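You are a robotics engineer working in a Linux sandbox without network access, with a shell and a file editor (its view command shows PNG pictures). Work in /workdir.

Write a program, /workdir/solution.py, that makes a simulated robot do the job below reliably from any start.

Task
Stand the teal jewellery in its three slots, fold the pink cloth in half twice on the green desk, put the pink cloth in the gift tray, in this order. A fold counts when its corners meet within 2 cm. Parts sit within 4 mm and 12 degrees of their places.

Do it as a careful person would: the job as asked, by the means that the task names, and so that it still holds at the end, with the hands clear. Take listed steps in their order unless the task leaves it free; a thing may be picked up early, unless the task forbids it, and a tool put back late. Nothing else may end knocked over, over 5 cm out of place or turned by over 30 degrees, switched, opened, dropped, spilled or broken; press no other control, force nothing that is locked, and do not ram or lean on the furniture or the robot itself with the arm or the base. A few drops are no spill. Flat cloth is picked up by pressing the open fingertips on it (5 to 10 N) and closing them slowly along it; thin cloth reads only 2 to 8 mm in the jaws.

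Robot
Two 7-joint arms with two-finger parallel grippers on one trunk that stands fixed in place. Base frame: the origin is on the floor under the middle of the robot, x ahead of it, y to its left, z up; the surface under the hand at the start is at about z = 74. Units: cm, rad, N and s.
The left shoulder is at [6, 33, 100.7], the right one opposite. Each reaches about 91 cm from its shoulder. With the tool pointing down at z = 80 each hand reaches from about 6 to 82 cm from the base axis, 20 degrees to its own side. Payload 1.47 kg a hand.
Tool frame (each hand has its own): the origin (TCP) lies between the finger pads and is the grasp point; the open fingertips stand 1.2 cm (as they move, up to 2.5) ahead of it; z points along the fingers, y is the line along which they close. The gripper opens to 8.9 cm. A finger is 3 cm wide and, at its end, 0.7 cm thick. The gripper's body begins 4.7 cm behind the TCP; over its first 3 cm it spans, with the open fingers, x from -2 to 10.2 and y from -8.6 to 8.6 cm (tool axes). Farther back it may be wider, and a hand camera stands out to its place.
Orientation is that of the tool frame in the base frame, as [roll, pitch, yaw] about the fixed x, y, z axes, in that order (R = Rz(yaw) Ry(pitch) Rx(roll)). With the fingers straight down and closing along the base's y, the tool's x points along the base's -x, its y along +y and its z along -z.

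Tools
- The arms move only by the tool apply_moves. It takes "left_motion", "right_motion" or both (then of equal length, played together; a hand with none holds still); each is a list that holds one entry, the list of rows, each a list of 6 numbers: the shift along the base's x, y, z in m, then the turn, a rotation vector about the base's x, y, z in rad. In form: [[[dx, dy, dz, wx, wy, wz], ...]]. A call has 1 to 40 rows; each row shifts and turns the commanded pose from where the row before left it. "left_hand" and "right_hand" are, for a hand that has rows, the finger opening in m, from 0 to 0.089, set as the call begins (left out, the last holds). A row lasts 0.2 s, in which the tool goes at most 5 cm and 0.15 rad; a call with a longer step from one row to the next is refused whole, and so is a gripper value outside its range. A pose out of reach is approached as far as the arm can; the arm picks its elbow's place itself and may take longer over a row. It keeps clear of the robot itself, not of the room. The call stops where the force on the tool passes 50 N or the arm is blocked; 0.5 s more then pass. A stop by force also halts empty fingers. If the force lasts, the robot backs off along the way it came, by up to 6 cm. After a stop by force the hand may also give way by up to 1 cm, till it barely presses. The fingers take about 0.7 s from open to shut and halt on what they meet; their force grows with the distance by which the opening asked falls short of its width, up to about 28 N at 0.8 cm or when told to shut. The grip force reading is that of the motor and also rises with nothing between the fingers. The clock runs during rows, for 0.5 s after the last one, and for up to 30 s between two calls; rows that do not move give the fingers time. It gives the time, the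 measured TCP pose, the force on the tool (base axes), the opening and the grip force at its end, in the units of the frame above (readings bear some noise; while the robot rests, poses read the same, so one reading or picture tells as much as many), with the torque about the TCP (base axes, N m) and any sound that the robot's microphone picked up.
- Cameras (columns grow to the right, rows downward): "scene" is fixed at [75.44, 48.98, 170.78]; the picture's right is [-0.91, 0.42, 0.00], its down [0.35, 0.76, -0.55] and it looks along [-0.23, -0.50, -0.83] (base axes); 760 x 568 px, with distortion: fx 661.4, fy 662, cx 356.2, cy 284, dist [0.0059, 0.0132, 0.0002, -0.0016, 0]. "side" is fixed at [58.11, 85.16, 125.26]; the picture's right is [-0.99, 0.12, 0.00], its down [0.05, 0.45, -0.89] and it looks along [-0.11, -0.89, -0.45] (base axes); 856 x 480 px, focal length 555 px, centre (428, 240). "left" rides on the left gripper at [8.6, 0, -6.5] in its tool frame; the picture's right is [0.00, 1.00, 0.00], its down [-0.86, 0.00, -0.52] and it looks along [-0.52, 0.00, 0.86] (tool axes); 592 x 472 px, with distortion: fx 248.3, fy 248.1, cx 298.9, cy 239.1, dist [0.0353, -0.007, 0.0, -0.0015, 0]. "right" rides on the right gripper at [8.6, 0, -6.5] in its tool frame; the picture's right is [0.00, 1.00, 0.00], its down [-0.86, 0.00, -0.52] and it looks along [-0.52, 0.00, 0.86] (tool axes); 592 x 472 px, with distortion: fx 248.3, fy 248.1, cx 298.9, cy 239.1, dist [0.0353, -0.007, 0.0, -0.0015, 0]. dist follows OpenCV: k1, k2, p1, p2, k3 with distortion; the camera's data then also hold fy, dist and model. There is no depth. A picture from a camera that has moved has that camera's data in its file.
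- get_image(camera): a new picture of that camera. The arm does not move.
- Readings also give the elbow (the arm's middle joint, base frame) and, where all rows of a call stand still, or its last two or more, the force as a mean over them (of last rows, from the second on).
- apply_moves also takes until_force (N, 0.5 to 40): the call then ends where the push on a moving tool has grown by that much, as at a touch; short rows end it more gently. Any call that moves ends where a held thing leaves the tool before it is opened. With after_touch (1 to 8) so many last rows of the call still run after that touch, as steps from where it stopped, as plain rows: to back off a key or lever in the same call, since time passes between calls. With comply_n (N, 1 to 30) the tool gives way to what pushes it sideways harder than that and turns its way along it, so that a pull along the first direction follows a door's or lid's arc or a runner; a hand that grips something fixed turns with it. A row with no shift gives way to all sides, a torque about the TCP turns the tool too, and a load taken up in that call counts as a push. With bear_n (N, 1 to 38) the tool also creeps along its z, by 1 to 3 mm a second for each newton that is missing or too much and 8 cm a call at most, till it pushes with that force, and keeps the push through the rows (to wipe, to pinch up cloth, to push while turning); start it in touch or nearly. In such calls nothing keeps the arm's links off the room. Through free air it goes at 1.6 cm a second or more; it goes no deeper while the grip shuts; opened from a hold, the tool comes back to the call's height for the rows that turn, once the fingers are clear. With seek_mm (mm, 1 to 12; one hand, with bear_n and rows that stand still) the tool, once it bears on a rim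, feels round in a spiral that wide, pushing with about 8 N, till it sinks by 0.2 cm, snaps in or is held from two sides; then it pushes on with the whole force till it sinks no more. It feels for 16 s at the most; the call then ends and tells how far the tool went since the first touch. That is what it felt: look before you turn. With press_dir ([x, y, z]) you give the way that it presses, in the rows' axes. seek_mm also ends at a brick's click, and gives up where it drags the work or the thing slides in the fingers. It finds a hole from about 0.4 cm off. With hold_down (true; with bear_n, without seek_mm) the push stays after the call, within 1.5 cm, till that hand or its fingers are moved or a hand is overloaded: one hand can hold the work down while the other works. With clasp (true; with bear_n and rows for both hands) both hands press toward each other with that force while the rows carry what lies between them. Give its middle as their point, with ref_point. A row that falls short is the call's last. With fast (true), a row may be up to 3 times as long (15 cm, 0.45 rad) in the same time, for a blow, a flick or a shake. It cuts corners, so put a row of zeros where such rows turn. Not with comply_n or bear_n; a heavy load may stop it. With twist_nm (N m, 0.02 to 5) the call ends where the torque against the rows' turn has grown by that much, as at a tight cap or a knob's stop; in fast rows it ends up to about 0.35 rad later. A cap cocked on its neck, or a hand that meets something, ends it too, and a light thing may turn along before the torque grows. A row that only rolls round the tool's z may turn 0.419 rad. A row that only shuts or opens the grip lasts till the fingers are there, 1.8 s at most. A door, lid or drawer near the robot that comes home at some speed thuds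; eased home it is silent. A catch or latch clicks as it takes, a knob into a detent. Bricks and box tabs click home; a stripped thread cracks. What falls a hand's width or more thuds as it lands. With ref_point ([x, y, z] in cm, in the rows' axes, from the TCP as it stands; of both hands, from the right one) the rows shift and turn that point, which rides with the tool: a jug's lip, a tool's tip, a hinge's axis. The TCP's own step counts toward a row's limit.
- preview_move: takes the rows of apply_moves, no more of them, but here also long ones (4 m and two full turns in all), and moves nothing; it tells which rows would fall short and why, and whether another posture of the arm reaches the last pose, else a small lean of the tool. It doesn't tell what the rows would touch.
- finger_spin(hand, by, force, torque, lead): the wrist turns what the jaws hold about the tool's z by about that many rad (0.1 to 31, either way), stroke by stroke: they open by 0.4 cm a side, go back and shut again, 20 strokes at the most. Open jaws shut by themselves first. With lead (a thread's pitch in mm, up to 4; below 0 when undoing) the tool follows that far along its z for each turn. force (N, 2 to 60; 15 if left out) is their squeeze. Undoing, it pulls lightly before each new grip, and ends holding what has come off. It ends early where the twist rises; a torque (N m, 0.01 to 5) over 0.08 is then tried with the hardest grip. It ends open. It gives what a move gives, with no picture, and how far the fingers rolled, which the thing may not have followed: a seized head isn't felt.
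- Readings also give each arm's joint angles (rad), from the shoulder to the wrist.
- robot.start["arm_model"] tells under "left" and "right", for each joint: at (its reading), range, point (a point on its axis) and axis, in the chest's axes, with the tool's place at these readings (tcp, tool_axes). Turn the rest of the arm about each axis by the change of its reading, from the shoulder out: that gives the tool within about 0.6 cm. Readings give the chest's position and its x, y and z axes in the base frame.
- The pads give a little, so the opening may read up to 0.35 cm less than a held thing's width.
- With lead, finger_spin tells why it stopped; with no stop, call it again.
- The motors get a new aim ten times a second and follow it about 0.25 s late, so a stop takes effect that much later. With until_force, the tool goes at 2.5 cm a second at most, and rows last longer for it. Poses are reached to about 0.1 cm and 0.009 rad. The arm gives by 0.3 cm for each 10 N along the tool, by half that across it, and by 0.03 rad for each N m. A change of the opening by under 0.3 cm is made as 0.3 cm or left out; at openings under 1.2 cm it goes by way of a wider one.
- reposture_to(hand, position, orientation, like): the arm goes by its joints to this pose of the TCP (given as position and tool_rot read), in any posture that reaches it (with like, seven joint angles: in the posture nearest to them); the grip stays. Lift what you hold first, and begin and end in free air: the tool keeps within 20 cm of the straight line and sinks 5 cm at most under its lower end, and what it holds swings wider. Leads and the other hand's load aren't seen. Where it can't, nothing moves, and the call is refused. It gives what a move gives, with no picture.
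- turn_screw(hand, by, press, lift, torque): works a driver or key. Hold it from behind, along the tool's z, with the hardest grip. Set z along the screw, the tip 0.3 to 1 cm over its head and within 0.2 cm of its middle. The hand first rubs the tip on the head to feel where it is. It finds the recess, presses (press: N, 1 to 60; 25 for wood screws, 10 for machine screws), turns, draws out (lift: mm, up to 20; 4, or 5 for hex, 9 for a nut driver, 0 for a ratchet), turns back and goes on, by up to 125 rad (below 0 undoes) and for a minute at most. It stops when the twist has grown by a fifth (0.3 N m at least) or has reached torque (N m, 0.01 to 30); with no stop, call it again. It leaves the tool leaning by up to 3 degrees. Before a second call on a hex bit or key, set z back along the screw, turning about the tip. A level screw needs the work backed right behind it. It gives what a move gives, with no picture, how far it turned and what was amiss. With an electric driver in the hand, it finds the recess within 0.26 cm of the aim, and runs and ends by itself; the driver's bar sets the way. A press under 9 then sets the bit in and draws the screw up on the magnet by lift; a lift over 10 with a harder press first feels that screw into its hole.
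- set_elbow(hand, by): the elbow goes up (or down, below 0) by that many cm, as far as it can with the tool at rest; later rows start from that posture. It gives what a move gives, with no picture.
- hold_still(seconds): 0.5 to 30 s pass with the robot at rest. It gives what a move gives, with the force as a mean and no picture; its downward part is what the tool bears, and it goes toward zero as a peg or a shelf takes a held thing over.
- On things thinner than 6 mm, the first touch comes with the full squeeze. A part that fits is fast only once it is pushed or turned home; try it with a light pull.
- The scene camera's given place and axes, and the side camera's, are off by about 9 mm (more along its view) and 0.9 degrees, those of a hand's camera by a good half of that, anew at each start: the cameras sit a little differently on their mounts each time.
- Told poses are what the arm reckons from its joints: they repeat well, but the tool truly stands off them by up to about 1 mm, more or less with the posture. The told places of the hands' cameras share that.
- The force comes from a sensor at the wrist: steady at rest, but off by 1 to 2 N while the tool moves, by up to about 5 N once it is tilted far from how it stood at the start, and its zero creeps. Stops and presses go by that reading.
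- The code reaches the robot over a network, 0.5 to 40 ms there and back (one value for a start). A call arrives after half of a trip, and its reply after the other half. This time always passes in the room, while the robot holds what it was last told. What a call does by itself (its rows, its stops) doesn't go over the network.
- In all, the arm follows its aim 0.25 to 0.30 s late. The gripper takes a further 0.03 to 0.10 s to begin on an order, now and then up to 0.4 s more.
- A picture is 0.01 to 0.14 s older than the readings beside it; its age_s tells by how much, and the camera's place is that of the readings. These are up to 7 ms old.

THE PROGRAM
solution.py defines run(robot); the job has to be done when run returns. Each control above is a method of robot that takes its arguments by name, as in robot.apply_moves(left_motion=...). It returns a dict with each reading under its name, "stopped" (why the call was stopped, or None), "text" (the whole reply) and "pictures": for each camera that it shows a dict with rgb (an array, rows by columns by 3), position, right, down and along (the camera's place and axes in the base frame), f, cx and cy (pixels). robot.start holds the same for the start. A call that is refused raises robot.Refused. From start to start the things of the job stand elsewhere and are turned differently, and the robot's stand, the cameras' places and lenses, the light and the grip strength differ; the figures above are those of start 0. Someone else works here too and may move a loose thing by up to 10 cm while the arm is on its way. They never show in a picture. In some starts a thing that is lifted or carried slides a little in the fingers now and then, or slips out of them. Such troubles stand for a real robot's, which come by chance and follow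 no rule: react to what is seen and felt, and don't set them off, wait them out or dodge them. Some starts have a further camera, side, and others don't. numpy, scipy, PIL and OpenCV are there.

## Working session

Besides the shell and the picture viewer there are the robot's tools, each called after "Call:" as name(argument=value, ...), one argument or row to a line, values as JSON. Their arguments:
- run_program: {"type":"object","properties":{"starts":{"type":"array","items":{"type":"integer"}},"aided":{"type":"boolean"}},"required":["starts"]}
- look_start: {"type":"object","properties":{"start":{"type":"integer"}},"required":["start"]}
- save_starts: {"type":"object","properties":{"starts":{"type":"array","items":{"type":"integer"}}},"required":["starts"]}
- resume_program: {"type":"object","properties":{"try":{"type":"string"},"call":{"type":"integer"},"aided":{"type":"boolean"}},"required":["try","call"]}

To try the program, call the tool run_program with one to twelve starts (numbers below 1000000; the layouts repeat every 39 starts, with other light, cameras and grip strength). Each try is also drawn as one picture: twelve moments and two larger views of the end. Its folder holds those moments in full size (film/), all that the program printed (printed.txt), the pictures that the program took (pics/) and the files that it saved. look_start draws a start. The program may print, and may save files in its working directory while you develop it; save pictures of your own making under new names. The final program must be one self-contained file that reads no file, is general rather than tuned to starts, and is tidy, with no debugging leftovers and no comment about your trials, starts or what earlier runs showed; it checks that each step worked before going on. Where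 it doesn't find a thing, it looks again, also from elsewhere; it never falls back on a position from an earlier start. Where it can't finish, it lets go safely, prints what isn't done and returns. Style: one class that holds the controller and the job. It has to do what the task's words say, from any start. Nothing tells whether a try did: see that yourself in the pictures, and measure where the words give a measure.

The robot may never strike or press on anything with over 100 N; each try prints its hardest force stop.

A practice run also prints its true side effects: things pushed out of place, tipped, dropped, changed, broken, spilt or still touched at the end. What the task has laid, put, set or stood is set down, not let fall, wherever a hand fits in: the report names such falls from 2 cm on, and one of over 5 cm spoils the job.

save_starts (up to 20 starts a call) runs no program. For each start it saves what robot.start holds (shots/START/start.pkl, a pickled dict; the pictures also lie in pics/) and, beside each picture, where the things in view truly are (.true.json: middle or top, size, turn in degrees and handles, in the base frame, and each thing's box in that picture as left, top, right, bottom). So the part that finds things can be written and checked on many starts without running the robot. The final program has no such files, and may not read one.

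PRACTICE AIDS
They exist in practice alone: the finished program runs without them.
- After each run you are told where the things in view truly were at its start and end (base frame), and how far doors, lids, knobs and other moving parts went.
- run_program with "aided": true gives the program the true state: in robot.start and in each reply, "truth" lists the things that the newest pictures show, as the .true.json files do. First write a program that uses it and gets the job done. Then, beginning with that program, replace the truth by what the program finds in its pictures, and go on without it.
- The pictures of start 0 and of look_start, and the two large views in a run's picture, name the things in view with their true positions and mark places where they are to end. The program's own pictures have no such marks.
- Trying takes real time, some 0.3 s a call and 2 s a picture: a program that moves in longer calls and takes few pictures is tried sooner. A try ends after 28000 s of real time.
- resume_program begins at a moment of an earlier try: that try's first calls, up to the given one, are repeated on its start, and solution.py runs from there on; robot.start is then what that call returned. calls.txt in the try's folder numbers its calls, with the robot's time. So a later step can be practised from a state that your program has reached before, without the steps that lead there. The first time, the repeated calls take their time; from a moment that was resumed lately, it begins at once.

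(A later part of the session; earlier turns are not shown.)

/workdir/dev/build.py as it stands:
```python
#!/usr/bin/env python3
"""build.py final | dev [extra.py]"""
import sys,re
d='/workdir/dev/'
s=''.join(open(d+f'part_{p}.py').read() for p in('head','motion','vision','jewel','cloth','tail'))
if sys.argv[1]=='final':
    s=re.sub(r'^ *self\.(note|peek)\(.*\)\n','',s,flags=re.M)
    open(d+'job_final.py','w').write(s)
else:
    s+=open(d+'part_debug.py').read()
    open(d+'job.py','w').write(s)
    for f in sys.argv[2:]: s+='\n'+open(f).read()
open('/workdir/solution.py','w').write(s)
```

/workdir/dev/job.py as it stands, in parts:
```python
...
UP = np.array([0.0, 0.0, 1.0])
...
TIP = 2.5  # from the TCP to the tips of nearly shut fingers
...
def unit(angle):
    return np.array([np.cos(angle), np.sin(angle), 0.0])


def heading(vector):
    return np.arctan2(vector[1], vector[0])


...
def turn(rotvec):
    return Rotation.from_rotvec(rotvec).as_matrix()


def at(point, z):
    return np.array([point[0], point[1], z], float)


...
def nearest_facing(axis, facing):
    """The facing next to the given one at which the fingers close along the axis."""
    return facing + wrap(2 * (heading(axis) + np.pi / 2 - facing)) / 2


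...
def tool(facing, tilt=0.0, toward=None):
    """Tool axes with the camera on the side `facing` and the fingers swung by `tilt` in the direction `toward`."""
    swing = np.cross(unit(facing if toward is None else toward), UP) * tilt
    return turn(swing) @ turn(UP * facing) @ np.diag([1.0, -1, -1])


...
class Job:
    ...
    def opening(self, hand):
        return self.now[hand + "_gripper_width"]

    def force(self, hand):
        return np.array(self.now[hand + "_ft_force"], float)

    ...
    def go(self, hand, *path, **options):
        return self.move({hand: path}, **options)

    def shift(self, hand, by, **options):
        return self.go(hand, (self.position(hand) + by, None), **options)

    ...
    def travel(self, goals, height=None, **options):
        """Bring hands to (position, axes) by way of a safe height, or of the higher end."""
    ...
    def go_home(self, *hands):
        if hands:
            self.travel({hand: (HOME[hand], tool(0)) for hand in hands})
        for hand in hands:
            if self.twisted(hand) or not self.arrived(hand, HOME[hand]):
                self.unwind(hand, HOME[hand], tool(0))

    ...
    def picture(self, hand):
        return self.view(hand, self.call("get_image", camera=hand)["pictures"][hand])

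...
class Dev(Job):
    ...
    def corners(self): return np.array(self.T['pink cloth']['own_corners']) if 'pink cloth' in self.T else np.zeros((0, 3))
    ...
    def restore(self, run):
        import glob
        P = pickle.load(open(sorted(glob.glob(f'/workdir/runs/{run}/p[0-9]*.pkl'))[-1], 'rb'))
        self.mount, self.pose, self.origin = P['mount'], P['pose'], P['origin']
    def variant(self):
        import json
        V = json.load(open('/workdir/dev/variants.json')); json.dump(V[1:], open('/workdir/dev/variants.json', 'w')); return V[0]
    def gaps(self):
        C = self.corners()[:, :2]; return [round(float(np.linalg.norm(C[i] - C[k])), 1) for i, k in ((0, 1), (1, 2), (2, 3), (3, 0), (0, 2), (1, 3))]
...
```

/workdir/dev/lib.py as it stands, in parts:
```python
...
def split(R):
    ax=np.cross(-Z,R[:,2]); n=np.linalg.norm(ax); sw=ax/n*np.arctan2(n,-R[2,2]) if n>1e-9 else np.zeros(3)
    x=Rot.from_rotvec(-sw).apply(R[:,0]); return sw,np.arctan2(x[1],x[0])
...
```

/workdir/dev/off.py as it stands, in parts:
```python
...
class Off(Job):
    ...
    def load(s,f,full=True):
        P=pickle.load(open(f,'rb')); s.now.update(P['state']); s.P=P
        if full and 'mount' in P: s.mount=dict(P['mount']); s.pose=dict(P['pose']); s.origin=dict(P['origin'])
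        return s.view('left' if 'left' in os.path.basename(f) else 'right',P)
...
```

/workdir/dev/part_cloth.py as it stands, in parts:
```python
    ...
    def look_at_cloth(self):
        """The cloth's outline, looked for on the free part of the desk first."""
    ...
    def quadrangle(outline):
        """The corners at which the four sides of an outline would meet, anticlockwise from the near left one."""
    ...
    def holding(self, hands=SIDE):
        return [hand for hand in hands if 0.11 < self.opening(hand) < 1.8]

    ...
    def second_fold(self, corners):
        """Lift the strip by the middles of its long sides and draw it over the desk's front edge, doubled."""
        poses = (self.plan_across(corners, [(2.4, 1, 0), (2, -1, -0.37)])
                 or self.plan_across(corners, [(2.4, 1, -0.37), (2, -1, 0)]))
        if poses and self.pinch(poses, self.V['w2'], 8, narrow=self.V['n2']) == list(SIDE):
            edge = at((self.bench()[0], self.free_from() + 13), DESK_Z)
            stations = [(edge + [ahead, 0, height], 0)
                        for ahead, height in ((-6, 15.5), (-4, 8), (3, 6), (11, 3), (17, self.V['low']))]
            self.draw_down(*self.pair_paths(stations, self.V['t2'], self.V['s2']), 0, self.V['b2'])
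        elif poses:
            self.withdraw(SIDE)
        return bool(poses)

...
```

View /workdir/view/a.png

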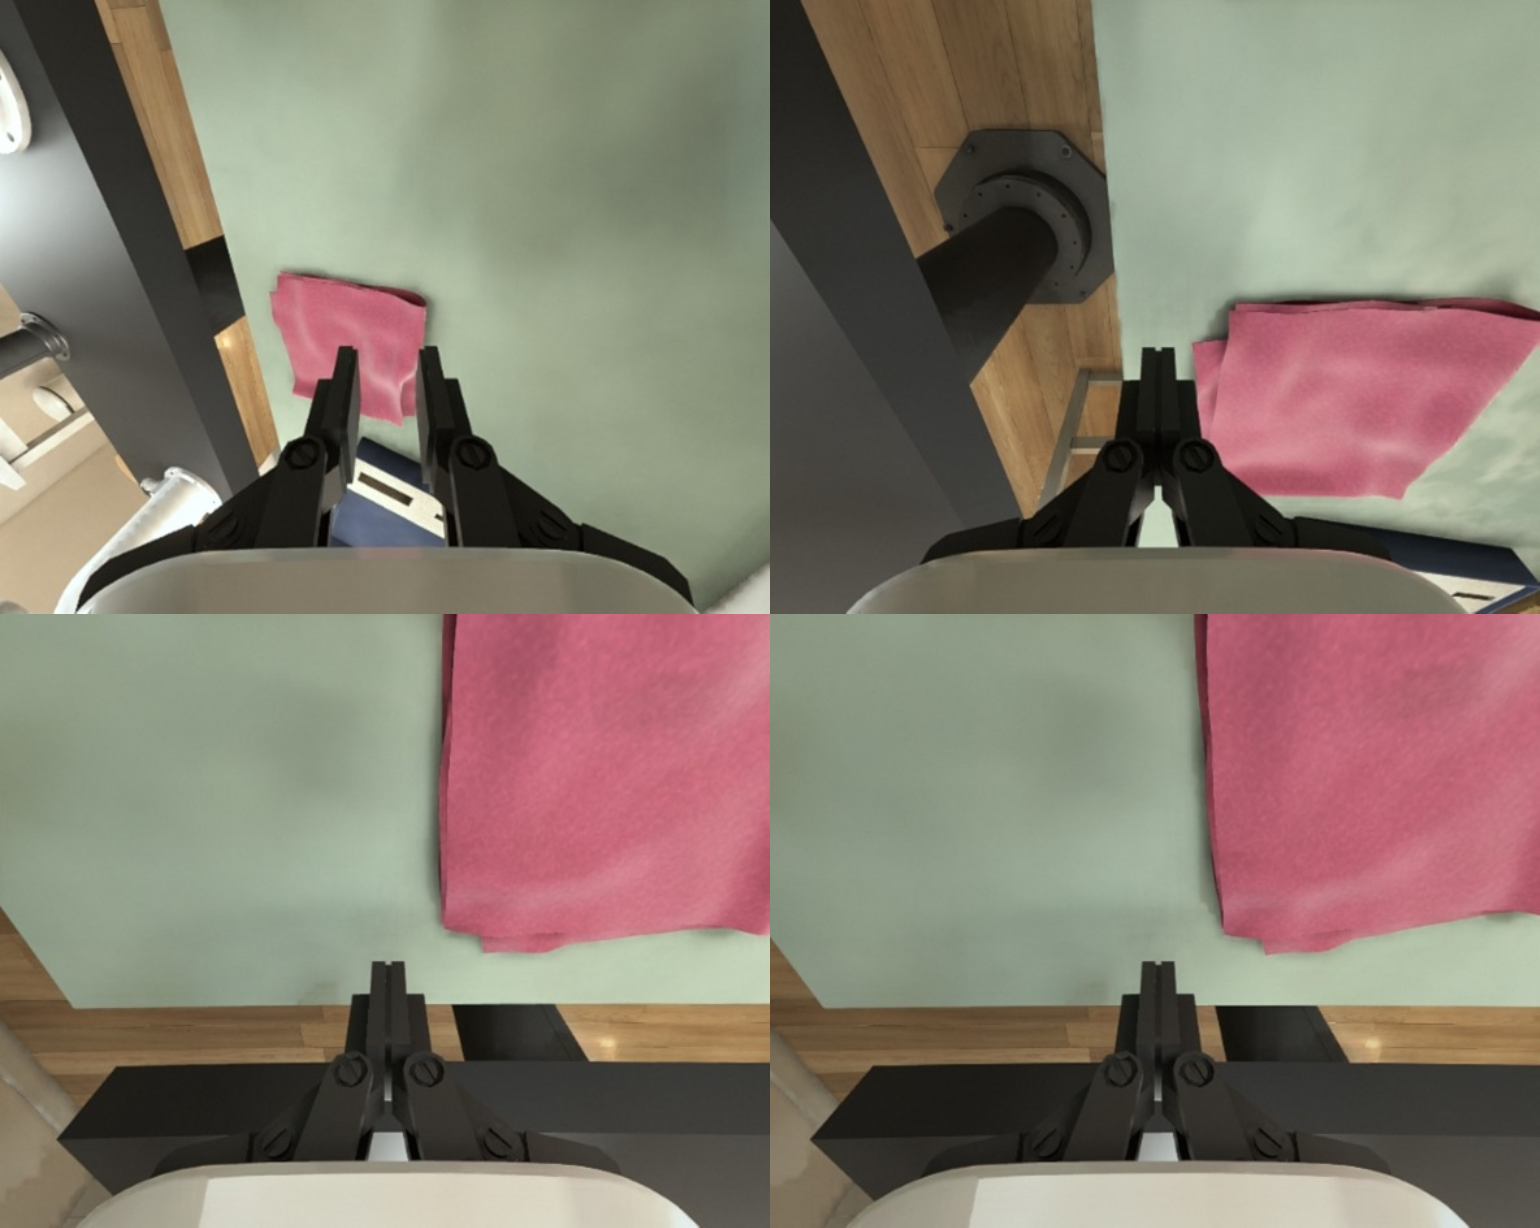

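```bash
cd /workdir && cat dev/x18.py | cut -c1-220; for r in 077 078 079 080 081 082 083 085; do echo "== $r"; cut -c1-120 runs/${r}_start221/printed.txt; done
```

```text
def rel(j):
    C = j.corners(); return f"{(C - C.mean(0))[:, :2].round(1).tolist()} z {np.round(C[:, 2] - 74, 1)} max {max(j.gaps())} top {j.T['pink cloth']['top_z'] - 74:.1f}"
def ridge(j, h, pose, v):
    poses = {h: pose}; C0 = j.corners()
    j.travel({h: (pose[0] + 5 * UP, pose[1])}, width=v['w']); j.hover(poses, 1.2)
    pressing = j.press(poses, v['f']); j.grip(poses, v['w'] - v['g'], rows=1, **pressing)
    print(' gathered', (j.corners() - C0)[:, 0].round(1), j.opening(h), j.T['pink cloth']['top_z'], j.position(h)[2]); j.peek()
    j.shift(h, v['up'] * UP); j.grip(poses, 0, rows=1)
    print(' shut', (j.corners() - C0)[:, 0].round(1), j.opening(h), j.now[h + '_gripper_force'], j.position(h)[2], j.force(h)); j.peek()
def tamp(j, h, point, facing, opening=8.9):
    pose = j.plan_pinch(h, point, facing, 0, (0, 10, -10)); poses = {h: pose}
    j.travel({h: (pose[0] + 4 * UP, pose[1])}, width=opening); j.hover(poses, 1.2); j.press(poses, 6); print(' pressed', rel(j)); j.shift(h, 5 * UP)
def MAIN(j):
    v = j.variant(); j.restore(v['run']); j.peeks = v.get('peeks', False)
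    P = pickle.load(open(f"/workdir/runs/{v['run']}/{v['top']}_top.pkl", 'rb')); C0 = P['corners']; j.pose = P['pose']
    Q = j.quadrangle(P['outline']); print({k: x for k, x in v.items() if k not in ('run', 'top')})
    line = unit(heading(Q[0] + Q[3] - Q[1] - Q[2])); h = 'right'
    j.go_home('left')
    ridge(j, h, j.plan_pinch(h, Q.mean(0) + v.get('aside', 0) * line + [v.get('dx', 0), 0, 0], heading(line), 0, (0, 10, -10)), v)
    edge = at((j.bench()[0], j.free_from() + 13), DESK_Z); axes = tool(np.pi / 2)
    path = [(edge + [a, v.get('aside', 0), z + TIP], axes) for a, z in ((-6, 16), (-4, 8), (3, 6), (11, 3), (17, v.get('low', 0.8)))]
    j.go(h, (at(j.position(h), DESK_Z + 19), None), path[0], step=2.5); j.call('hold_still', seconds=0.5); print('hang', rel(j), j.opening(h)); j.peek()
    j.go(h, *path[1:], step=1.8); print('down', rel(j)); j.peek()
    here = j.position(h); j.grip([h], 3); j.shift(h, 6 * UP, step=2); print('left', rel(j))
    Q = j.quadrangle(j.look_at_cloth()); print(Q[:, :2].round(1).tolist())
    way = unit(heading(Q[0] - Q[2]))
    for k in range(v.get('n', 1)):
        poses = j.plan_pair(dict(left=Q[0] - v.get('s', 6.5) * way, right=Q[2] + 3 * way))
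        out = j.outward({x: p for x, (p, _) in poses.items()})
        j.travel({x: (p + 7 * UP + 3 * out[x], R) for x, (p, R) in poses.items()}, width=0); j.hover(poses, 4, 1.2)
        pressing = j.press(poses, v['push']); print(' pressed', rel(j))
        j.move(dict(left=[(j.position('left') + (v.get('s', 6.5) + 2) * way, None)], right=[(j.position('right'), None)]), step=0.8, **pressing)
        print(' stroked', rel(j), j.corners().mean(0), j.force('left'), j.force('right'))
        j.withdraw(SIDE); print('ironed', rel(j))
    Q = j.quadrangle(j.look_at_cloth()); print(Q[:, :2].round(1).tolist())
    j.go_home('left'); j.travel({h: (at(here, 84), axes)}, width=4.5); j.hover({h: (at(here, DESK_Z + TIP), axes)}, 0.45); j.grip([h], 0, rows=1)
    print('regrip', rel(j), j.opening(h), j.now[h + '_gripper_force'])
    here, (path, way) = j.position(h), j.plan_packing(); body = unit(np.pi)
    j.go(h, (here + 3 * body + 6 * UP, None), (at(here + 5 * body, DESK_Z + 26), None), (at(path[0][0], DESK_Z + 26), path[0][1]), path[0], step=2.5)
    print('hang', rel(j)); j.go(h, *path[1:], step=1.8); print('down', rel(j))
    j.grip([h], 2.3); j.go(h, (j.position(h) + 2 * unit(way), None), (j.position(h) + 2 * unit(way) + 8 * UP, None), step=1.8); print('packed', rel(j))
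    j.packed()
== 077
{'w': 6.8, 'g': 3.8, 'f': 8, 'up': 0.55, 'peeks': True} before [[32.4, 20.4, 74.1], [61.5, 20.1, 74.1], [61.4, 20.2, 74.
gathered [ 2.2 -1.6 -1.7  2. ] 3.04 77.2 76.59 [-1.   0.7  9.6]
shut [ 3.5 -2.9 -2.9  2.9] 0.32 6.3 76.58 [ 0.8 -0.1  3.9]
hang [[0.0, 0.1], [0.4, 0.3], [0.3, 0.9], [-0.9, -1.4]] z [4.2 4.4 4.  3.1] max 2.6 0.32
down [[-0.1, 0.2], [0.5, 0.8], [0.4, 0.6], [-0.8, -1.6]] z [0.7 0.7 0.7 0.1] max 2.7
left [[-0.0, 0.2], [0.5, 0.8], [0.5, 0.6], [-0.9, -1.6]] z [0.6 0.6 0.6 0.1] max 2.7 76.6
== 078
{'w': 6.8, 'g': 3.8, 'f': 8, 'up': 1.0}
 gathered [ 2.1 -1.6 -1.6  2. ] 3.0 77.3 76.6
 shut [ 2.9 -2.7 -2.7  2.7] 0.29 25.9 76.98 [0.  0.1 0.4]
hang [[-0.5, 0.3], [0.7, -0.2], [0.4, 0.3], [-0.7, -0.5]] z [4.1 4.2 3.8 3.8] max 1.4 top 18.8 0.29
down [[-0.3, 0.3], [0.7, 0.2], [0.1, 0.0], [-0.6, -0.5]] z [0.1 0.1 0.1 0.1] max 1.5 top 4.1
brushed [[-0.1, 0.2], [0.8, 0.3], [0.0, 0.0], [-0.6, -0.6]] z [0.2 0.2 0.2 0.2] max 1.7 top 1.9
 pressed [[-0.1, 0.2], [0.7, 0.3], [0.0, 0.0], [-0.7, -0.5]] z [0.3 0.2 0.2 0.2] max 1.6 top 1.6
tamp 2 [[-0.1, 0.2], [0.7, 0.2], [0.0, 0.0], [-0.7, -0.6]] z [0.3 0.2 0.2 0.2] max 1.6 top 1.5
 pressed [[-0.0, 0.2], [0.7, 0.3], [0.1, 0.1], [-0.7, -0.5]] z [0.2 0.1 0.2 0.1] max 1.6 top 1.5
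tamp 1 [[-0.0, 0.2], [0.7, 0.2], [0.1, 0.0], [-0.7, -0.6]] z [0.3 0.1 0.2 0.1] max 1.6 top 1.5
[[35.2, 18.0], [35.6, 3.0], [50.5, 3.9], [50.0, 18.5]]
 gathered [1.2 1.1 1.1 1.3] 3.04 76.9 76.69
 shut [1.  0.6 0.7 1.3] 0.36 26.1 77.28 [ 0.  -0.3  1.5]
pinched [[0.1, -0.1], [0.4, 0.7], [-0.1, 0.2], [-0.3, -0.9]] z [0.4 0.2 0.2 0.4] max 1.7 top 3.8
lifted [[-0.2, 0.6], [0.3, -0.6], [0.0, 0.2], [-0.2, -0.3]] z [3.6 1.9 1.9 2. ] max 1.3 top 10.5
set [[-1.7, 0.7], [2.3, -1.0], [0.3, 0.6], [-0.9, -0.2]] z [2.4 0.7 0.8 0.2] max 4.3 top 4.0
smoothed [[-1.4, 1.8], [2.6, -2.2], [1.0, 1.2], [-2.3, -0.9]] z [0.1 0.9 0.3 0.1] max 5.6 top 2.6
== 079
{'w': 6.8, 'g': 3.8, 'f': 8, 'up': 1.0, 'push': 4, 'low': 0.6}
 gathered [ 2.5 -1.6 -1.6  2.4] 3.0 77.3 76.57
 shut [ 3.1 -3.  -3.   2.5] 0.29 25.6 76.83 [0.1 0.  1.2]
hang [[-0.1, 0.7], [0.6, -0.3], [0.4, 0.5], [-0.8, -0.9]] z [4.8 4.7 4.2 3.5] max 1.8 top 18.8 0.29
down [[0.0, 0.5], [0.5, 0.5], [0.4, 0.1], [-1.0, -1.2]] z [0.4 0.4 0.4 0.1] max 2.3 top 3.8
left [[0.1, 0.5], [0.5, 0.5], [0.3, 0.1], [-1.0, -1.2]] z [0.3 0.3 0.3 0.1] max 2.3 top 2.4
[[34.6, 18.4], [35.6, 3.5], [50.0, 4.6], [49.7, 18.9]]
 pressed [[0.0, 0.5], [0.5, 0.5], [0.4, 0.1], [-1.0, -1.2]] z [0.5 0.5 0.4 0.1] max 2.3 top 1.9
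 stroked [[-1.7, 1.8], [1.3, 0.1], [1.1, -0.6], [-0.5, -1.4]] z [0.  0.1 0.1 0.1] max 3.7 top 2.1 [34.35 19.05 74.07] [ 
ironed [[-1.0, 0.9], [0.7, 0.5], [0.6, -0.1], [-0.5, -1.3]] z [0.1 0.3 0.3 0.1] max 2.3 top 2.0
[[34.2, 19.0], [35.6, 4.4], [49.4, 4.2], [48.5, 18.5]]
regrip [[0.0, 0.9], [0.1, 0.4], [0.0, -0.1], [-0.1, -1.3]] z [0.2 0.2 0.2 0.4] max 2.3 top 4.0 0.29 26.0
hang [[0.2, -0.9], [-1.7, 0.8], [-1.2, 0.4], [2.7, -0.2]] z [7.7 6.5 6.5 7.4] max 4.5 top 20.9
down [[-1.2, -1.3], [1.0, 1.3], [-0.5, -1.5], [0.6, 1.5]] z [0.5 1.1 0.5 1.1] max 3.4 top 3.3
packed [[-1.6, -1.2], [1.4, 1.4], [-0.1, -1.5], [0.3, 1.5]] z [0.5 1.2 0.5 1. ] max 4.0 top 3.3
== 080
{'pk': 'R'}
   [[-12.5, 0.3], [12.7, 0.0], [12.6, 0.1], [-12.7, -0.5]] z [0.1 0.1 0.1 0.1] max 25.4 top 2.9
   [[-0.1, 0.4], [0.4, -0.2], [0.0, 0.5], [-0.4, -0.5]] z [3.4 3.7 3.1 2.9] max 1.1 top 18.5 [ 0.3 -0.3 -5.   0.1] [ 0.3
   [[-0.4, 0.2], [1.0, 0.5], [0.2, 0.1], [-0.7, -0.7]] z [0.1 0.1 0.1 0.1] max 2.1 top 3.8 [ 0.3 -1.9 -4.   8.9] [ 0.3 -
F2 [[-0.4, 0.2], [1.0, 0.4], [0.1, 0.0], [-0.8, -0.6]] z [0.1 0.1 0.2 0.1] max 2.0 top 2.0
   [[-0.1, -0.6], [-0.4, 0.3], [-0.1, -0.0], [0.6, 0.4]] z [6.4 6.  5.5 5.4] max 1.2 top 20.5 [ 0.3  0.  -0.3  0.4]
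   [[-1.1, -1.1], [0.1, 0.3], [0.3, 0.3], [0.6, 0.6]] z [0.5 1.  1.1 1.2] max 2.4 top 3.0 [ 0.3  0.2 -0.7  0.9]
P [[-1.1, -1.1], [0.1, 0.3], [0.3, 0.3], [0.6, 0.6]] z [0.5 1.  1.1 1.2] max 2.4 top 3.0
False
== 081
{'pk': 'D'}
   [[-12.4, 0.4], [12.6, -0.1], [12.5, 0.0], [-12.6, -0.4]] z [0.1 0.1 0.1 0.1] max 25.2 top 2.9
   [[-0.2, 0.7], [0.6, -0.7], [0.1, 0.4], [-0.5, -0.2]] z [3.4 3.9 3.1 2.9] max 1.6 top 18.2 [ 0.3 -0.1 -3.5  0.1] [ 0.3
   [[-0.2, 0.4], [0.8, 0.2], [0.1, -0.1], [-0.8, -0.4]] z [0.1 0.1 0.1 0.1] max 1.7 top 3.6 [ 0.3 -1.6 -3.2  7. ] [ 0.3 
F2 [[-0.2, 0.4], [0.8, 0.2], [0.1, -0.1], [-0.8, -0.4]] z [0.1 0.1 0.1 0.1] max 1.7 top 2.3
   [[-0.0, 0.3], [0.4, -0.2], [0.2, 0.2], [-0.5, -0.4]] z [2.6 2.3 1.8 1.5] max 0.9 top 16.4 [0.2 0.3 0.3 0.3]
   [[0.7, 0.4], [-0.1, 0.1], [-0.1, -0.1], [-0.4, -0.5]] z [0.6 0.9 1.  1. ] max 1.4 top 3.0 [ 0.3 -0.3  0.5  0.9]
P [[0.7, 0.4], [-0.1, 0.1], [-0.1, -0.1], [-0.4, -0.5]] z [0.6 0.9 0.9 1. ] max 1.4 top 3.1
True
== 082
{}
   [[-12.5, 0.3], [12.7, 0.1], [12.6, 0.2], [-12.7, -0.5]] z [0.1 0.1 0.1 0.1] max 25.4 top 3.0
   [[-0.0, 0.7], [0.4, 0.2], [0.5, -0.1], [-0.8, -0.8]] z [2.5 2.9 1.8 1.7] max 1.6 top 17.6 [ 0.3  0.  -1.8 -0.2] [ 0.3
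   [[0.3, 1.0], [0.7, 0.4], [-0.4, -0.6], [-0.6, -0.8]] z [0.1 0.2 0.1 0.2] max 2.0 top 3.7 [ 0.3 -0.5 -0.7  1.7] [ 0.3 
F2 [[0.3, 1.0], [0.6, 0.4], [-0.4, -0.6], [-0.6, -0.8]] z [0.1 0.2 0.1 0.2] max 2.0 top 2.5
   [[-0.5, 0.7], [0.8, -0.0], [0.8, -0.3], [-1.1, -0.2]] z [2.5 2.1 1.4 1.4] max 1.9 top 16.3 [0.2 0.2 0.4 0.3]
   [[0.8, 0.4], [-0.1, 0.1], [-0.1, -0.1], [-0.5, -0.5]] z [0.5 0.9 0.9 1. ] max 1.6 top 3.1 [0.2 0.1 0.2 1.5]
P [[0.8, 0.4], [-0.1, 0.1], [-0.1, -0.1], [-0.5, -0.5]] z [0.5 0.8 0.9 0.9] max 1.6 top 3.0
True
== 083
{'s2': 0.1, 'up': 1.8, 'low': 1.8}
   [[-12.3, 0.6], [12.6, -0.2], [12.4, -0.2], [-12.6, -0.2]] z [0.1 0.1 0.1 0.1] max 25.2 top 3.0
   [[0.0, 0.0], [0.4, 0.4], [0.1, 0.4], [-0.5, -1.0]] z [2.6 2.5 1.7 1.6] max 1.7 top 16.9 [ 0.3 -0.5 -0.3 -0.1] [0.2 0.
   [[0.3, 0.7], [0.5, 0.4], [-0.3, -0.0], [-0.6, -1.1]] z [0.7 0.6 0.6 0.6] max 2.0 top 3.1 [ 0.3 -0.5 -0.5  0.9] [ 0.2 
F2 [[0.3, 0.6], [0.5, 0.4], [-0.3, 0.0], [-0.6, -1.1]] z [0.7 0.6 0.7 0.6] max 1.9 top 2.2
   [[0.3, 0.8], [0.7, -0.3], [0.1, -0.8], [-1.0, 0.3]] z [3.6 1.1 0.9 3.2] max 1.8 top 17.0 [0.3 0.3 0.3 0.3]
   [[1.5, 0.8], [-1.0, -0.2], [-0.8, 0.1], [0.4, -0.8]] z [0.5 1.5 1.6 0.8] max 2.7 top 3.0 [ 0.3 -0.2  0.4  0.7]
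P [[1.5, 0.8], [-1.0, -0.2], [-0.8, 0.1], [0.4, -0.8]] z [0.5 1.5 1.6 0.8] max 2.7 top 2.3
False
== 085
{'peeks': 'left'}
   [[-12.3, 0.4], [12.6, -0.1], [12.4, 0.0], [-12.6, -0.4]] z [0.1 0.1 0.1 0.1] max 25.2 top 2.7
   [[-12.4, 0.5], [12.6, -0.1], [12.4, -0.0], [-12.7, -0.3]] z [0.1 0.1 0.1 0.1] max 25.3 top 3.1
   [[-11.5, 0.8], [11.8, -0.2], [11.9, -0.2], [-12.1, -0.5]] z [0.1 0.2 0.1 0.1] max 24.0 top 3.3 [ 0.3 -0.1 -0.9  0.6] 
   [[0.0, 0.6], [0.4, 0.5], [0.9, 0.0], [-1.4, -1.2]] z [2.9 3.2 2.  1.8] max 2.6 top 17.7 [ 0.3 -0.4 -3.3  0. ] [ 0.3  
   [[0.6, 1.1], [0.8, 0.7], [-0.3, -0.4], [-1.0, -1.3]] z [0.1 0.1 0.3 0.2] max 2.9 top 4.0 [ 0.3 -0.5 -2.4  2.1] [ 0.3 
F2 [[0.5, 1.1], [0.8, 0.7], [-0.3, -0.5], [-1.1, -1.4]] z [0.1 0.1 0.2 0.1] max 3.0 top 2.3
```

```bash
cd /workdir && python3 - <<'E'
import glob,pickle,numpy as np,cv2
ims=[]
for name in ('064_start221/c11','084_start330/c07','084_start347/c12','084_start312/c09','084_start313/c06','084_start329/c12'):
    P=pickle.load(open(f'runs/{name}_top.pkl','rb')); C=P['corners']
    Q=pickle.load(open(glob.glob('runs/'+name.split('/')[0]+f"/p{P['pics'][0]:03d}_*.pkl")[0],'rb'))
    R=np.array([Q['right'],Q['down'],Q['along']]); M=np.r_[C.mean(0)[:2],74.2]
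    B=M+np.array([(-19,3,0),(19,3,0),(19,-19,0),(-19,-19,0)])
    def pr(P): X=(P-Q['position'])@R.T; return X[:,:2]/X[:,2:]*Q['f']+[Q['cx'],Q['cy']]
    H=cv2.getPerspectiveTransform(np.float32(pr(B)),np.float32([(0,0),(760,0),(760,440),(0,440)]))
    im=cv2.warpPerspective(Q['rgb'],H,(760,440),flags=cv2.INTER_CUBIC).astype(np.float32)
    g=im[...,1]; m=np.median(g[100:300,200:560]); g=np.uint8(np.clip(128+(g/m-1)*250,0,255))
    for i,p in enumerate(cv2.perspectiveTransform(np.float32(pr(C))[None],H)[0]): cv2.circle(g,tuple(map(int,p)),3,0,-1)
    ims.append(g)
cv2.imwrite('view/a.png',np.vstack([np.hstack(ims[i:i+2]) for i in (0,2,4)]))
E
```

```text
(no output)
```

View /workdir/view/a.png

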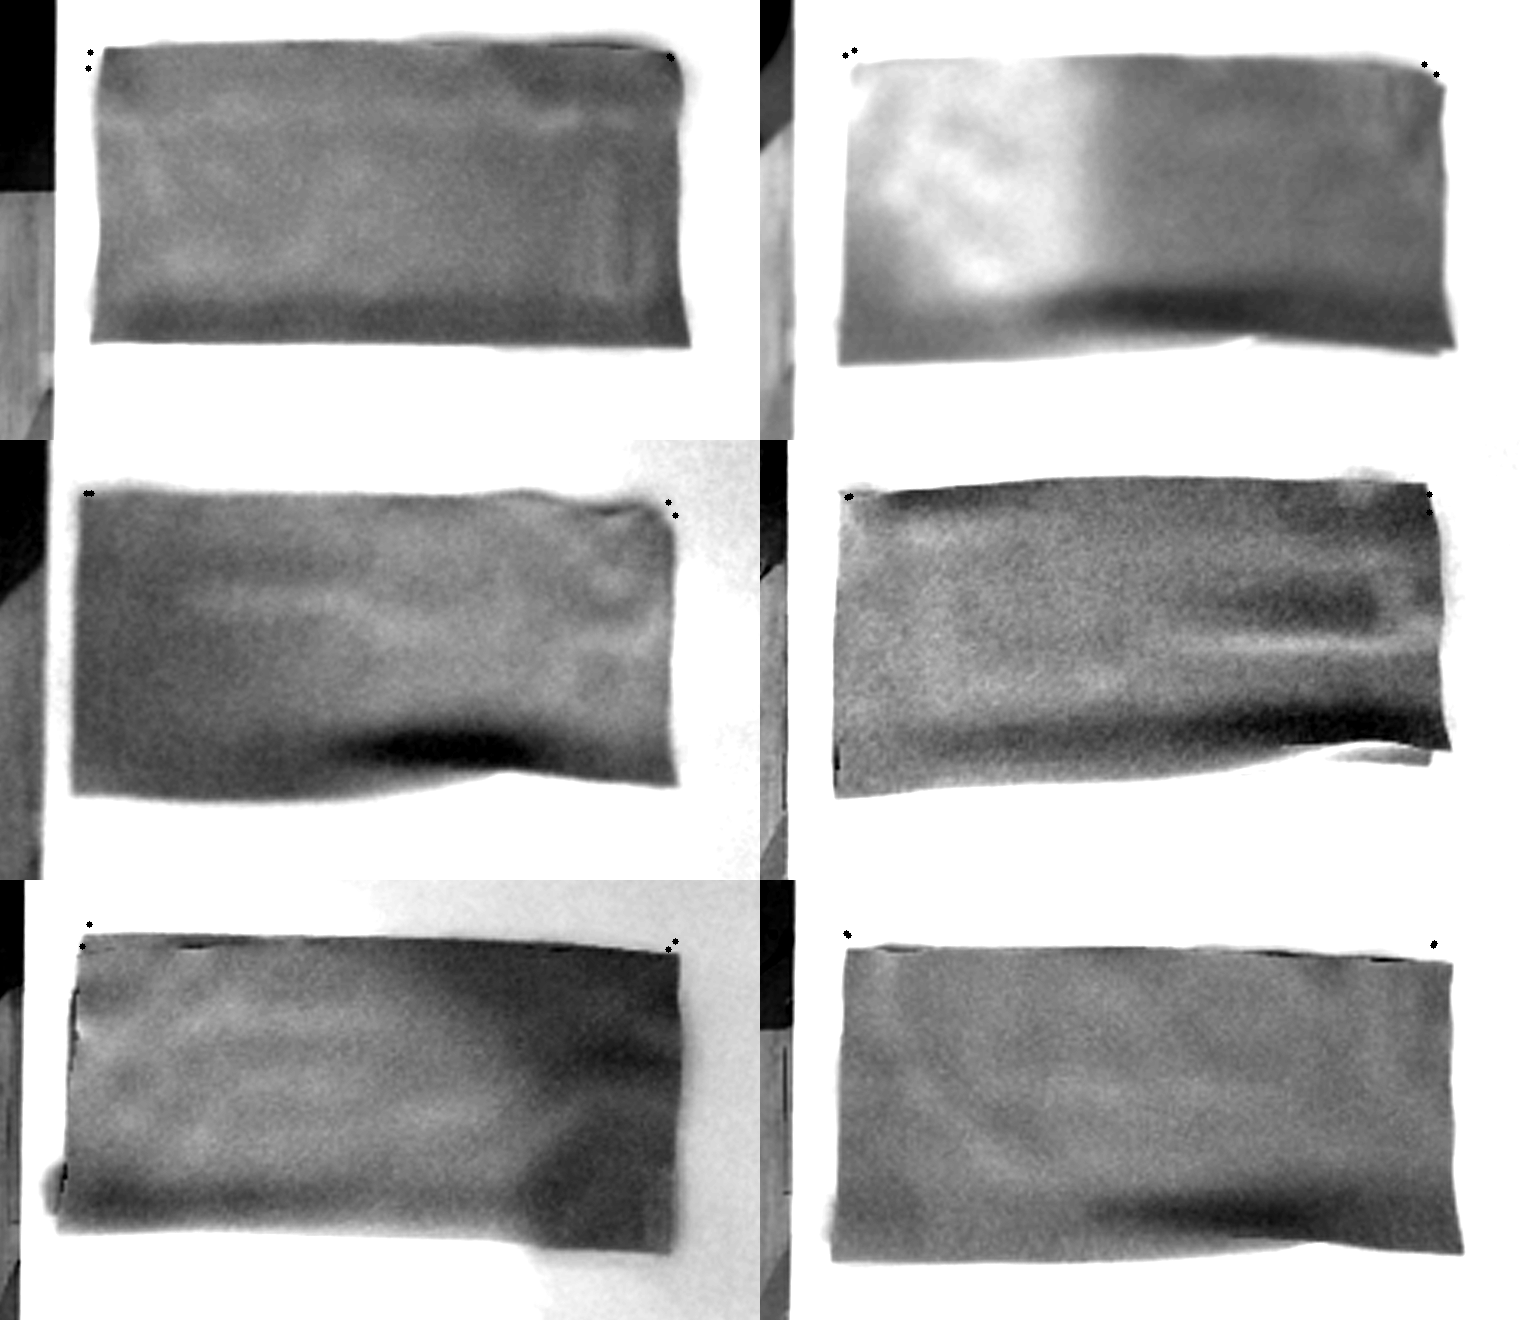

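```bash
cd /workdir/dev && python3 - <<'E'
s=open('part_cloth.py').read()
s=s.replace("for ahead, height in ((-6, 15.5), (-4, 8), (3, 6), (11, 3), (17, self.V['low']))]","for ahead, height in ((-6, 15.5), (-4, 8), (3, 6), (11, max(3, self.V['low'] + 0.7)), (17, self.V['low']))]")
open('part_cloth.py','w').write(s)
import json
B=dict(run='064_start221',top='c11')
json.dump([dict(B,up=0.85,b2=5,t2=0.2,low=3.2,tamp=1),dict(B,up=0.85,b2=5,t2=0.2,low=3.2,tamp=0)],open('variants.json','w'))
E
cat > x22.py <<'E'
def rel(j, ref=None):
    C = j.corners(); ref = C.mean(0) if ref is None else ref
    return f"{(C - ref)[:, :2].round(1).tolist()} z {np.round(C[:, 2] - 74, 1)} max {max(j.gaps())} top {j.T['pink cloth']['top_z'] - 74:.1f}"
def tamp(j, h, a, b, inward, n):
    R = tool(nearest_facing(inward, 0)); pts = [at(p + 1.0 * inward, 74 + TIP) for p in np.linspace(a, b, n)]
    j.travel({h: (pts[0] + 4 * UP, R)}, width=0)
    path = [(p + k * inward + z * UP, R) for p in pts for k, z in ((1.2, 2.3), (0, 0.1), (0, 0.1), (0, 2.3))]
    j.go(h, *path, step=1.5); j.shift(h, 5 * UP); j.picture(h); print('tamped', rel(j))
def MAIN(j):
    v = j.variant(); j.restore(v['run']); j.V = dict(j.V, **v); j.peeks = v.get('peeks', False)
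    P = pickle.load(open(f"/workdir/runs/{v['run']}/{v['top']}_top.pkl", 'rb')); j.pose = P['pose']
    print({k: x for k, x in v.items() if k not in ('run', 'top')}); Q = j.quadrangle(P['outline'])
    if v['tamp']:
        j.go_home('left'); e = unit(heading(Q[2] - Q[1]))
        tamp(j, 'right', Q[1] + 1.4 * e, Q[2] - 1.4 * e, turn(UP * np.pi / 2) @ e, 10); Q = j.quadrangle(j.look_at_cloth()); print(rel(j))
    peek = j.peek
    def p2(): peek(); print('  ', rel(j), *[np.r_[j.opening(h), j.force(h)].round(1) for h in j.holding()])
    j.peek = p2
    j.second_fold(Q); j.picture('left'); print('F2', rel(j))
E
python3 build.py dev x22.py
```

```text
(no output)
```

Call:
resume_program(
  try="064_start221",
  call=215,
  aided=true,
)

```text
start 221: the program ran to its end; ended at 518 s after 23 calls; force stops 0; side effects: none; picture: runs/089_start221/film.png
truly, at the start (base frame, cm): blue gift tray middle [49.5, -17.7, 75.4], turned -14.0 degrees; teal resin bangle middle [37.5, 26.7, 78.2], turned 100.0 degrees; teal resin ring middle [38.8, 19.4, 76.5], turned 100.0 degrees; teal resin pendant middle [39.7, 14.2, 76.7], turned 100.0 degrees; pink cloth middle [61.8, 19.8, 75.6], its own corners [[64.3, 10.0, 74.1], [56.7, 16.1, 74.1], [64.7, 31.3, 74.1], [68.5, 28.9, 74.1]], 27% lying open; green desk top [54.9, -6.2, 74.0], turned -90.0 degrees; gift tray top [48.6, -21.3, 74.4], turned -14.0 degrees; jewellery rest middle [38.4, 21.5, 75.0], turned -80.0 degrees; door lever middle [82.2, 56.2, 102.1], turned to -0.0 degrees (shut 0.0, open 40.0)
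truly, at the end (base frame, cm): blue gift tray middle [49.5, -17.7, 75.4], turned -14.0 degrees; teal resin bangle middle [68.1, -18.7, 78.2], turned 70.0 degrees; teal resin ring middle [65.4, -26.0, 76.5], turned 70.0 degrees; teal resin pendant middle [63.5, -30.9, 76.7], turned 69.0 degrees; pink cloth middle [43.3, 11.4, 74.4], its own corners [[36.5, 18.3, 74.5], [37.0, 18.5, 74.3], [36.7, 18.4, 74.4], [36.0, 17.8, 74.4]], 26% lying open; green desk top [54.9, -6.2, 74.0], turned -90.0 degrees; gift tray top [48.6, -21.3, 74.4], turned -14.0 degrees; jewellery rest middle [66.1, -24.1, 75.0], turned -110.0 degrees
truly, parts that move: door lever turns from 0 (shut) to 40 (open) degrees: -0 at the start, -0 to -0 on the way, -0 at the end
{'up': 0.85, 'b2': 5, 't2': 0.2, 'low': 3.2, 'tamp': 1}
tamped [[-14.4, -0.0], [14.6, 0.2], [14.5, 0.3], [-14.5, -0.4]] z [0.1 0.1 0.1 0.1] max 29.1 top 1.1
[[-14.4, -0.0], [14.6, 0.2], [14.5, 0.3], [-14.5, -0.4]] z [0.1 0.1 0.1 0.1] max 29.1 top 1.1
   [[-12.1, 0.0], [12.2, 0.1], [12.1, 0.2], [-12.2, -0.4]] z [0.1 0.1 0.1 0.1] max 24.4 top 3.0
   [[-11.5, 0.2], [11.6, -0.1], [11.5, 0.1], [-11.6, -0.1]] z [0.1 0.1 0.1 0.1] max 23.2 top 3.4 [ 0.4 -0.1 -0.6 -0.1] [ 0.4 -0.1  0.9  0.1]
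   [[-0.2, 0.2], [0.4, -0.4], [0.0, 0.4], [-0.3, -0.3]] z [4.1 3.9 3.4 3.2] max 0.9 top 18.0 [ 0.4 -0.5 -1.5 -0.3] [0.4 0.1 2.3 0.1]
   [[-0.0, 0.1], [0.5, 0.2], [0.2, 0.1], [-0.6, -0.4]] z [0.3 0.2 0.3 0.3] max 1.3 top 5.7 [ 0.4 -1.2 -0.7 -0.2] [ 0.4 -0.1  1.3  0.1]
F2 [[-0.0, 0.1], [0.5, 0.2], [0.2, 0.1], [-0.5, -0.4]] z [0.5 0.3 0.4 0.4] max 1.2 top 2.4
```

Call:
resume_program(
  try="064_start221",
  call=215,
  aided=true,
)

```text
start 221: the program ran to its end; ended at 498 s after 14 calls; force stops 0; side effects: none; picture: runs/090_start221/film.png
truly, at the start (base frame, cm): blue gift tray middle [49.5, -17.7, 75.4], turned -14.0 degrees; teal resin bangle middle [37.5, 26.7, 78.2], turned 100.0 degrees; teal resin ring middle [38.8, 19.4, 76.5], turned 100.0 degrees; teal resin pendant middle [39.7, 14.2, 76.7], turned 100.0 degrees; pink cloth middle [61.8, 19.8, 75.6], its own corners [[64.3, 10.0, 74.1], [56.7, 16.1, 74.1], [64.7, 31.3, 74.1], [68.5, 28.9, 74.1]], 27% lying open; green desk top [54.9, -6.2, 74.0], turned -90.0 degrees; gift tray top [48.6, -21.3, 74.4], turned -14.0 degrees; jewellery rest middle [38.4, 21.5, 75.0], turned -80.0 degrees; door lever middle [82.2, 56.2, 102.1], turned to -0.0 degrees (shut 0.0, open 40.0)
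truly, at the end (base frame, cm): blue gift tray middle [49.5, -17.7, 75.4], turned -14.0 degrees; teal resin bangle middle [68.1, -18.7, 78.2], turned 70.0 degrees; teal resin ring middle [65.4, -26.0, 76.5], turned 70.0 degrees; teal resin pendant middle [63.5, -30.9, 76.7], turned 69.0 degrees; pink cloth middle [43.2, 11.2, 74.4], its own corners [[36.8, 18.6, 74.8], [37.0, 18.3, 74.7], [36.4, 18.1, 74.8], [35.7, 17.1, 74.7]], 26% lying open; green desk top [54.9, -6.2, 74.0], turned -90.0 degrees; gift tray top [48.6, -21.3, 74.4], turned -14.0 degrees; jewellery rest middle [66.1, -24.1, 75.0], turned -110.0 degrees
truly, parts that move: door lever turns from 0 (shut) to 40 (open) degrees: -0 at the start, -0 to -0 on the way, -0 at the end
{'up': 0.85, 'b2': 5, 't2': 0.2, 'low': 3.2, 'tamp': 0}
   [[-11.9, 0.6], [12.2, -0.2], [12.0, -0.1], [-12.2, -0.2]] z [0.1 0.1 0.1 0.1] max 24.4 top 2.8
   [[-11.0, 1.0], [11.6, -0.4], [11.5, -0.3], [-11.9, -0.2]] z [0.1 0.1 0.1 0.1] max 23.5 top 3.6 [ 0.4 -0.4 -0.7  1.5] [0.4 0.  0.7 0.6]
   [[0.2, 0.5], [0.4, -0.2], [-0.1, 0.5], [-0.5, -0.7]] z [4.  3.7 3.1 2.9] max 1.4 top 18.1 [ 0.4 -0.5 -0.2 -0.3] [0.4 0.1 0.8 0.1]
   [[0.3, 0.6], [0.4, 0.3], [-0.1, 0.1], [-0.8, -0.9]] z [0.8 0.7 0.8 0.7] max 1.9 top 5.8 [ 0.4 -0.8 -0.5 -0.3] [0.4 0.1 1.  0.3]
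F2 [[0.3, 0.6], [0.5, 0.3], [-0.1, 0.1], [-0.8, -0.9]] z [0.8 0.7 0.8 0.7] max 1.9 top 2.5
```

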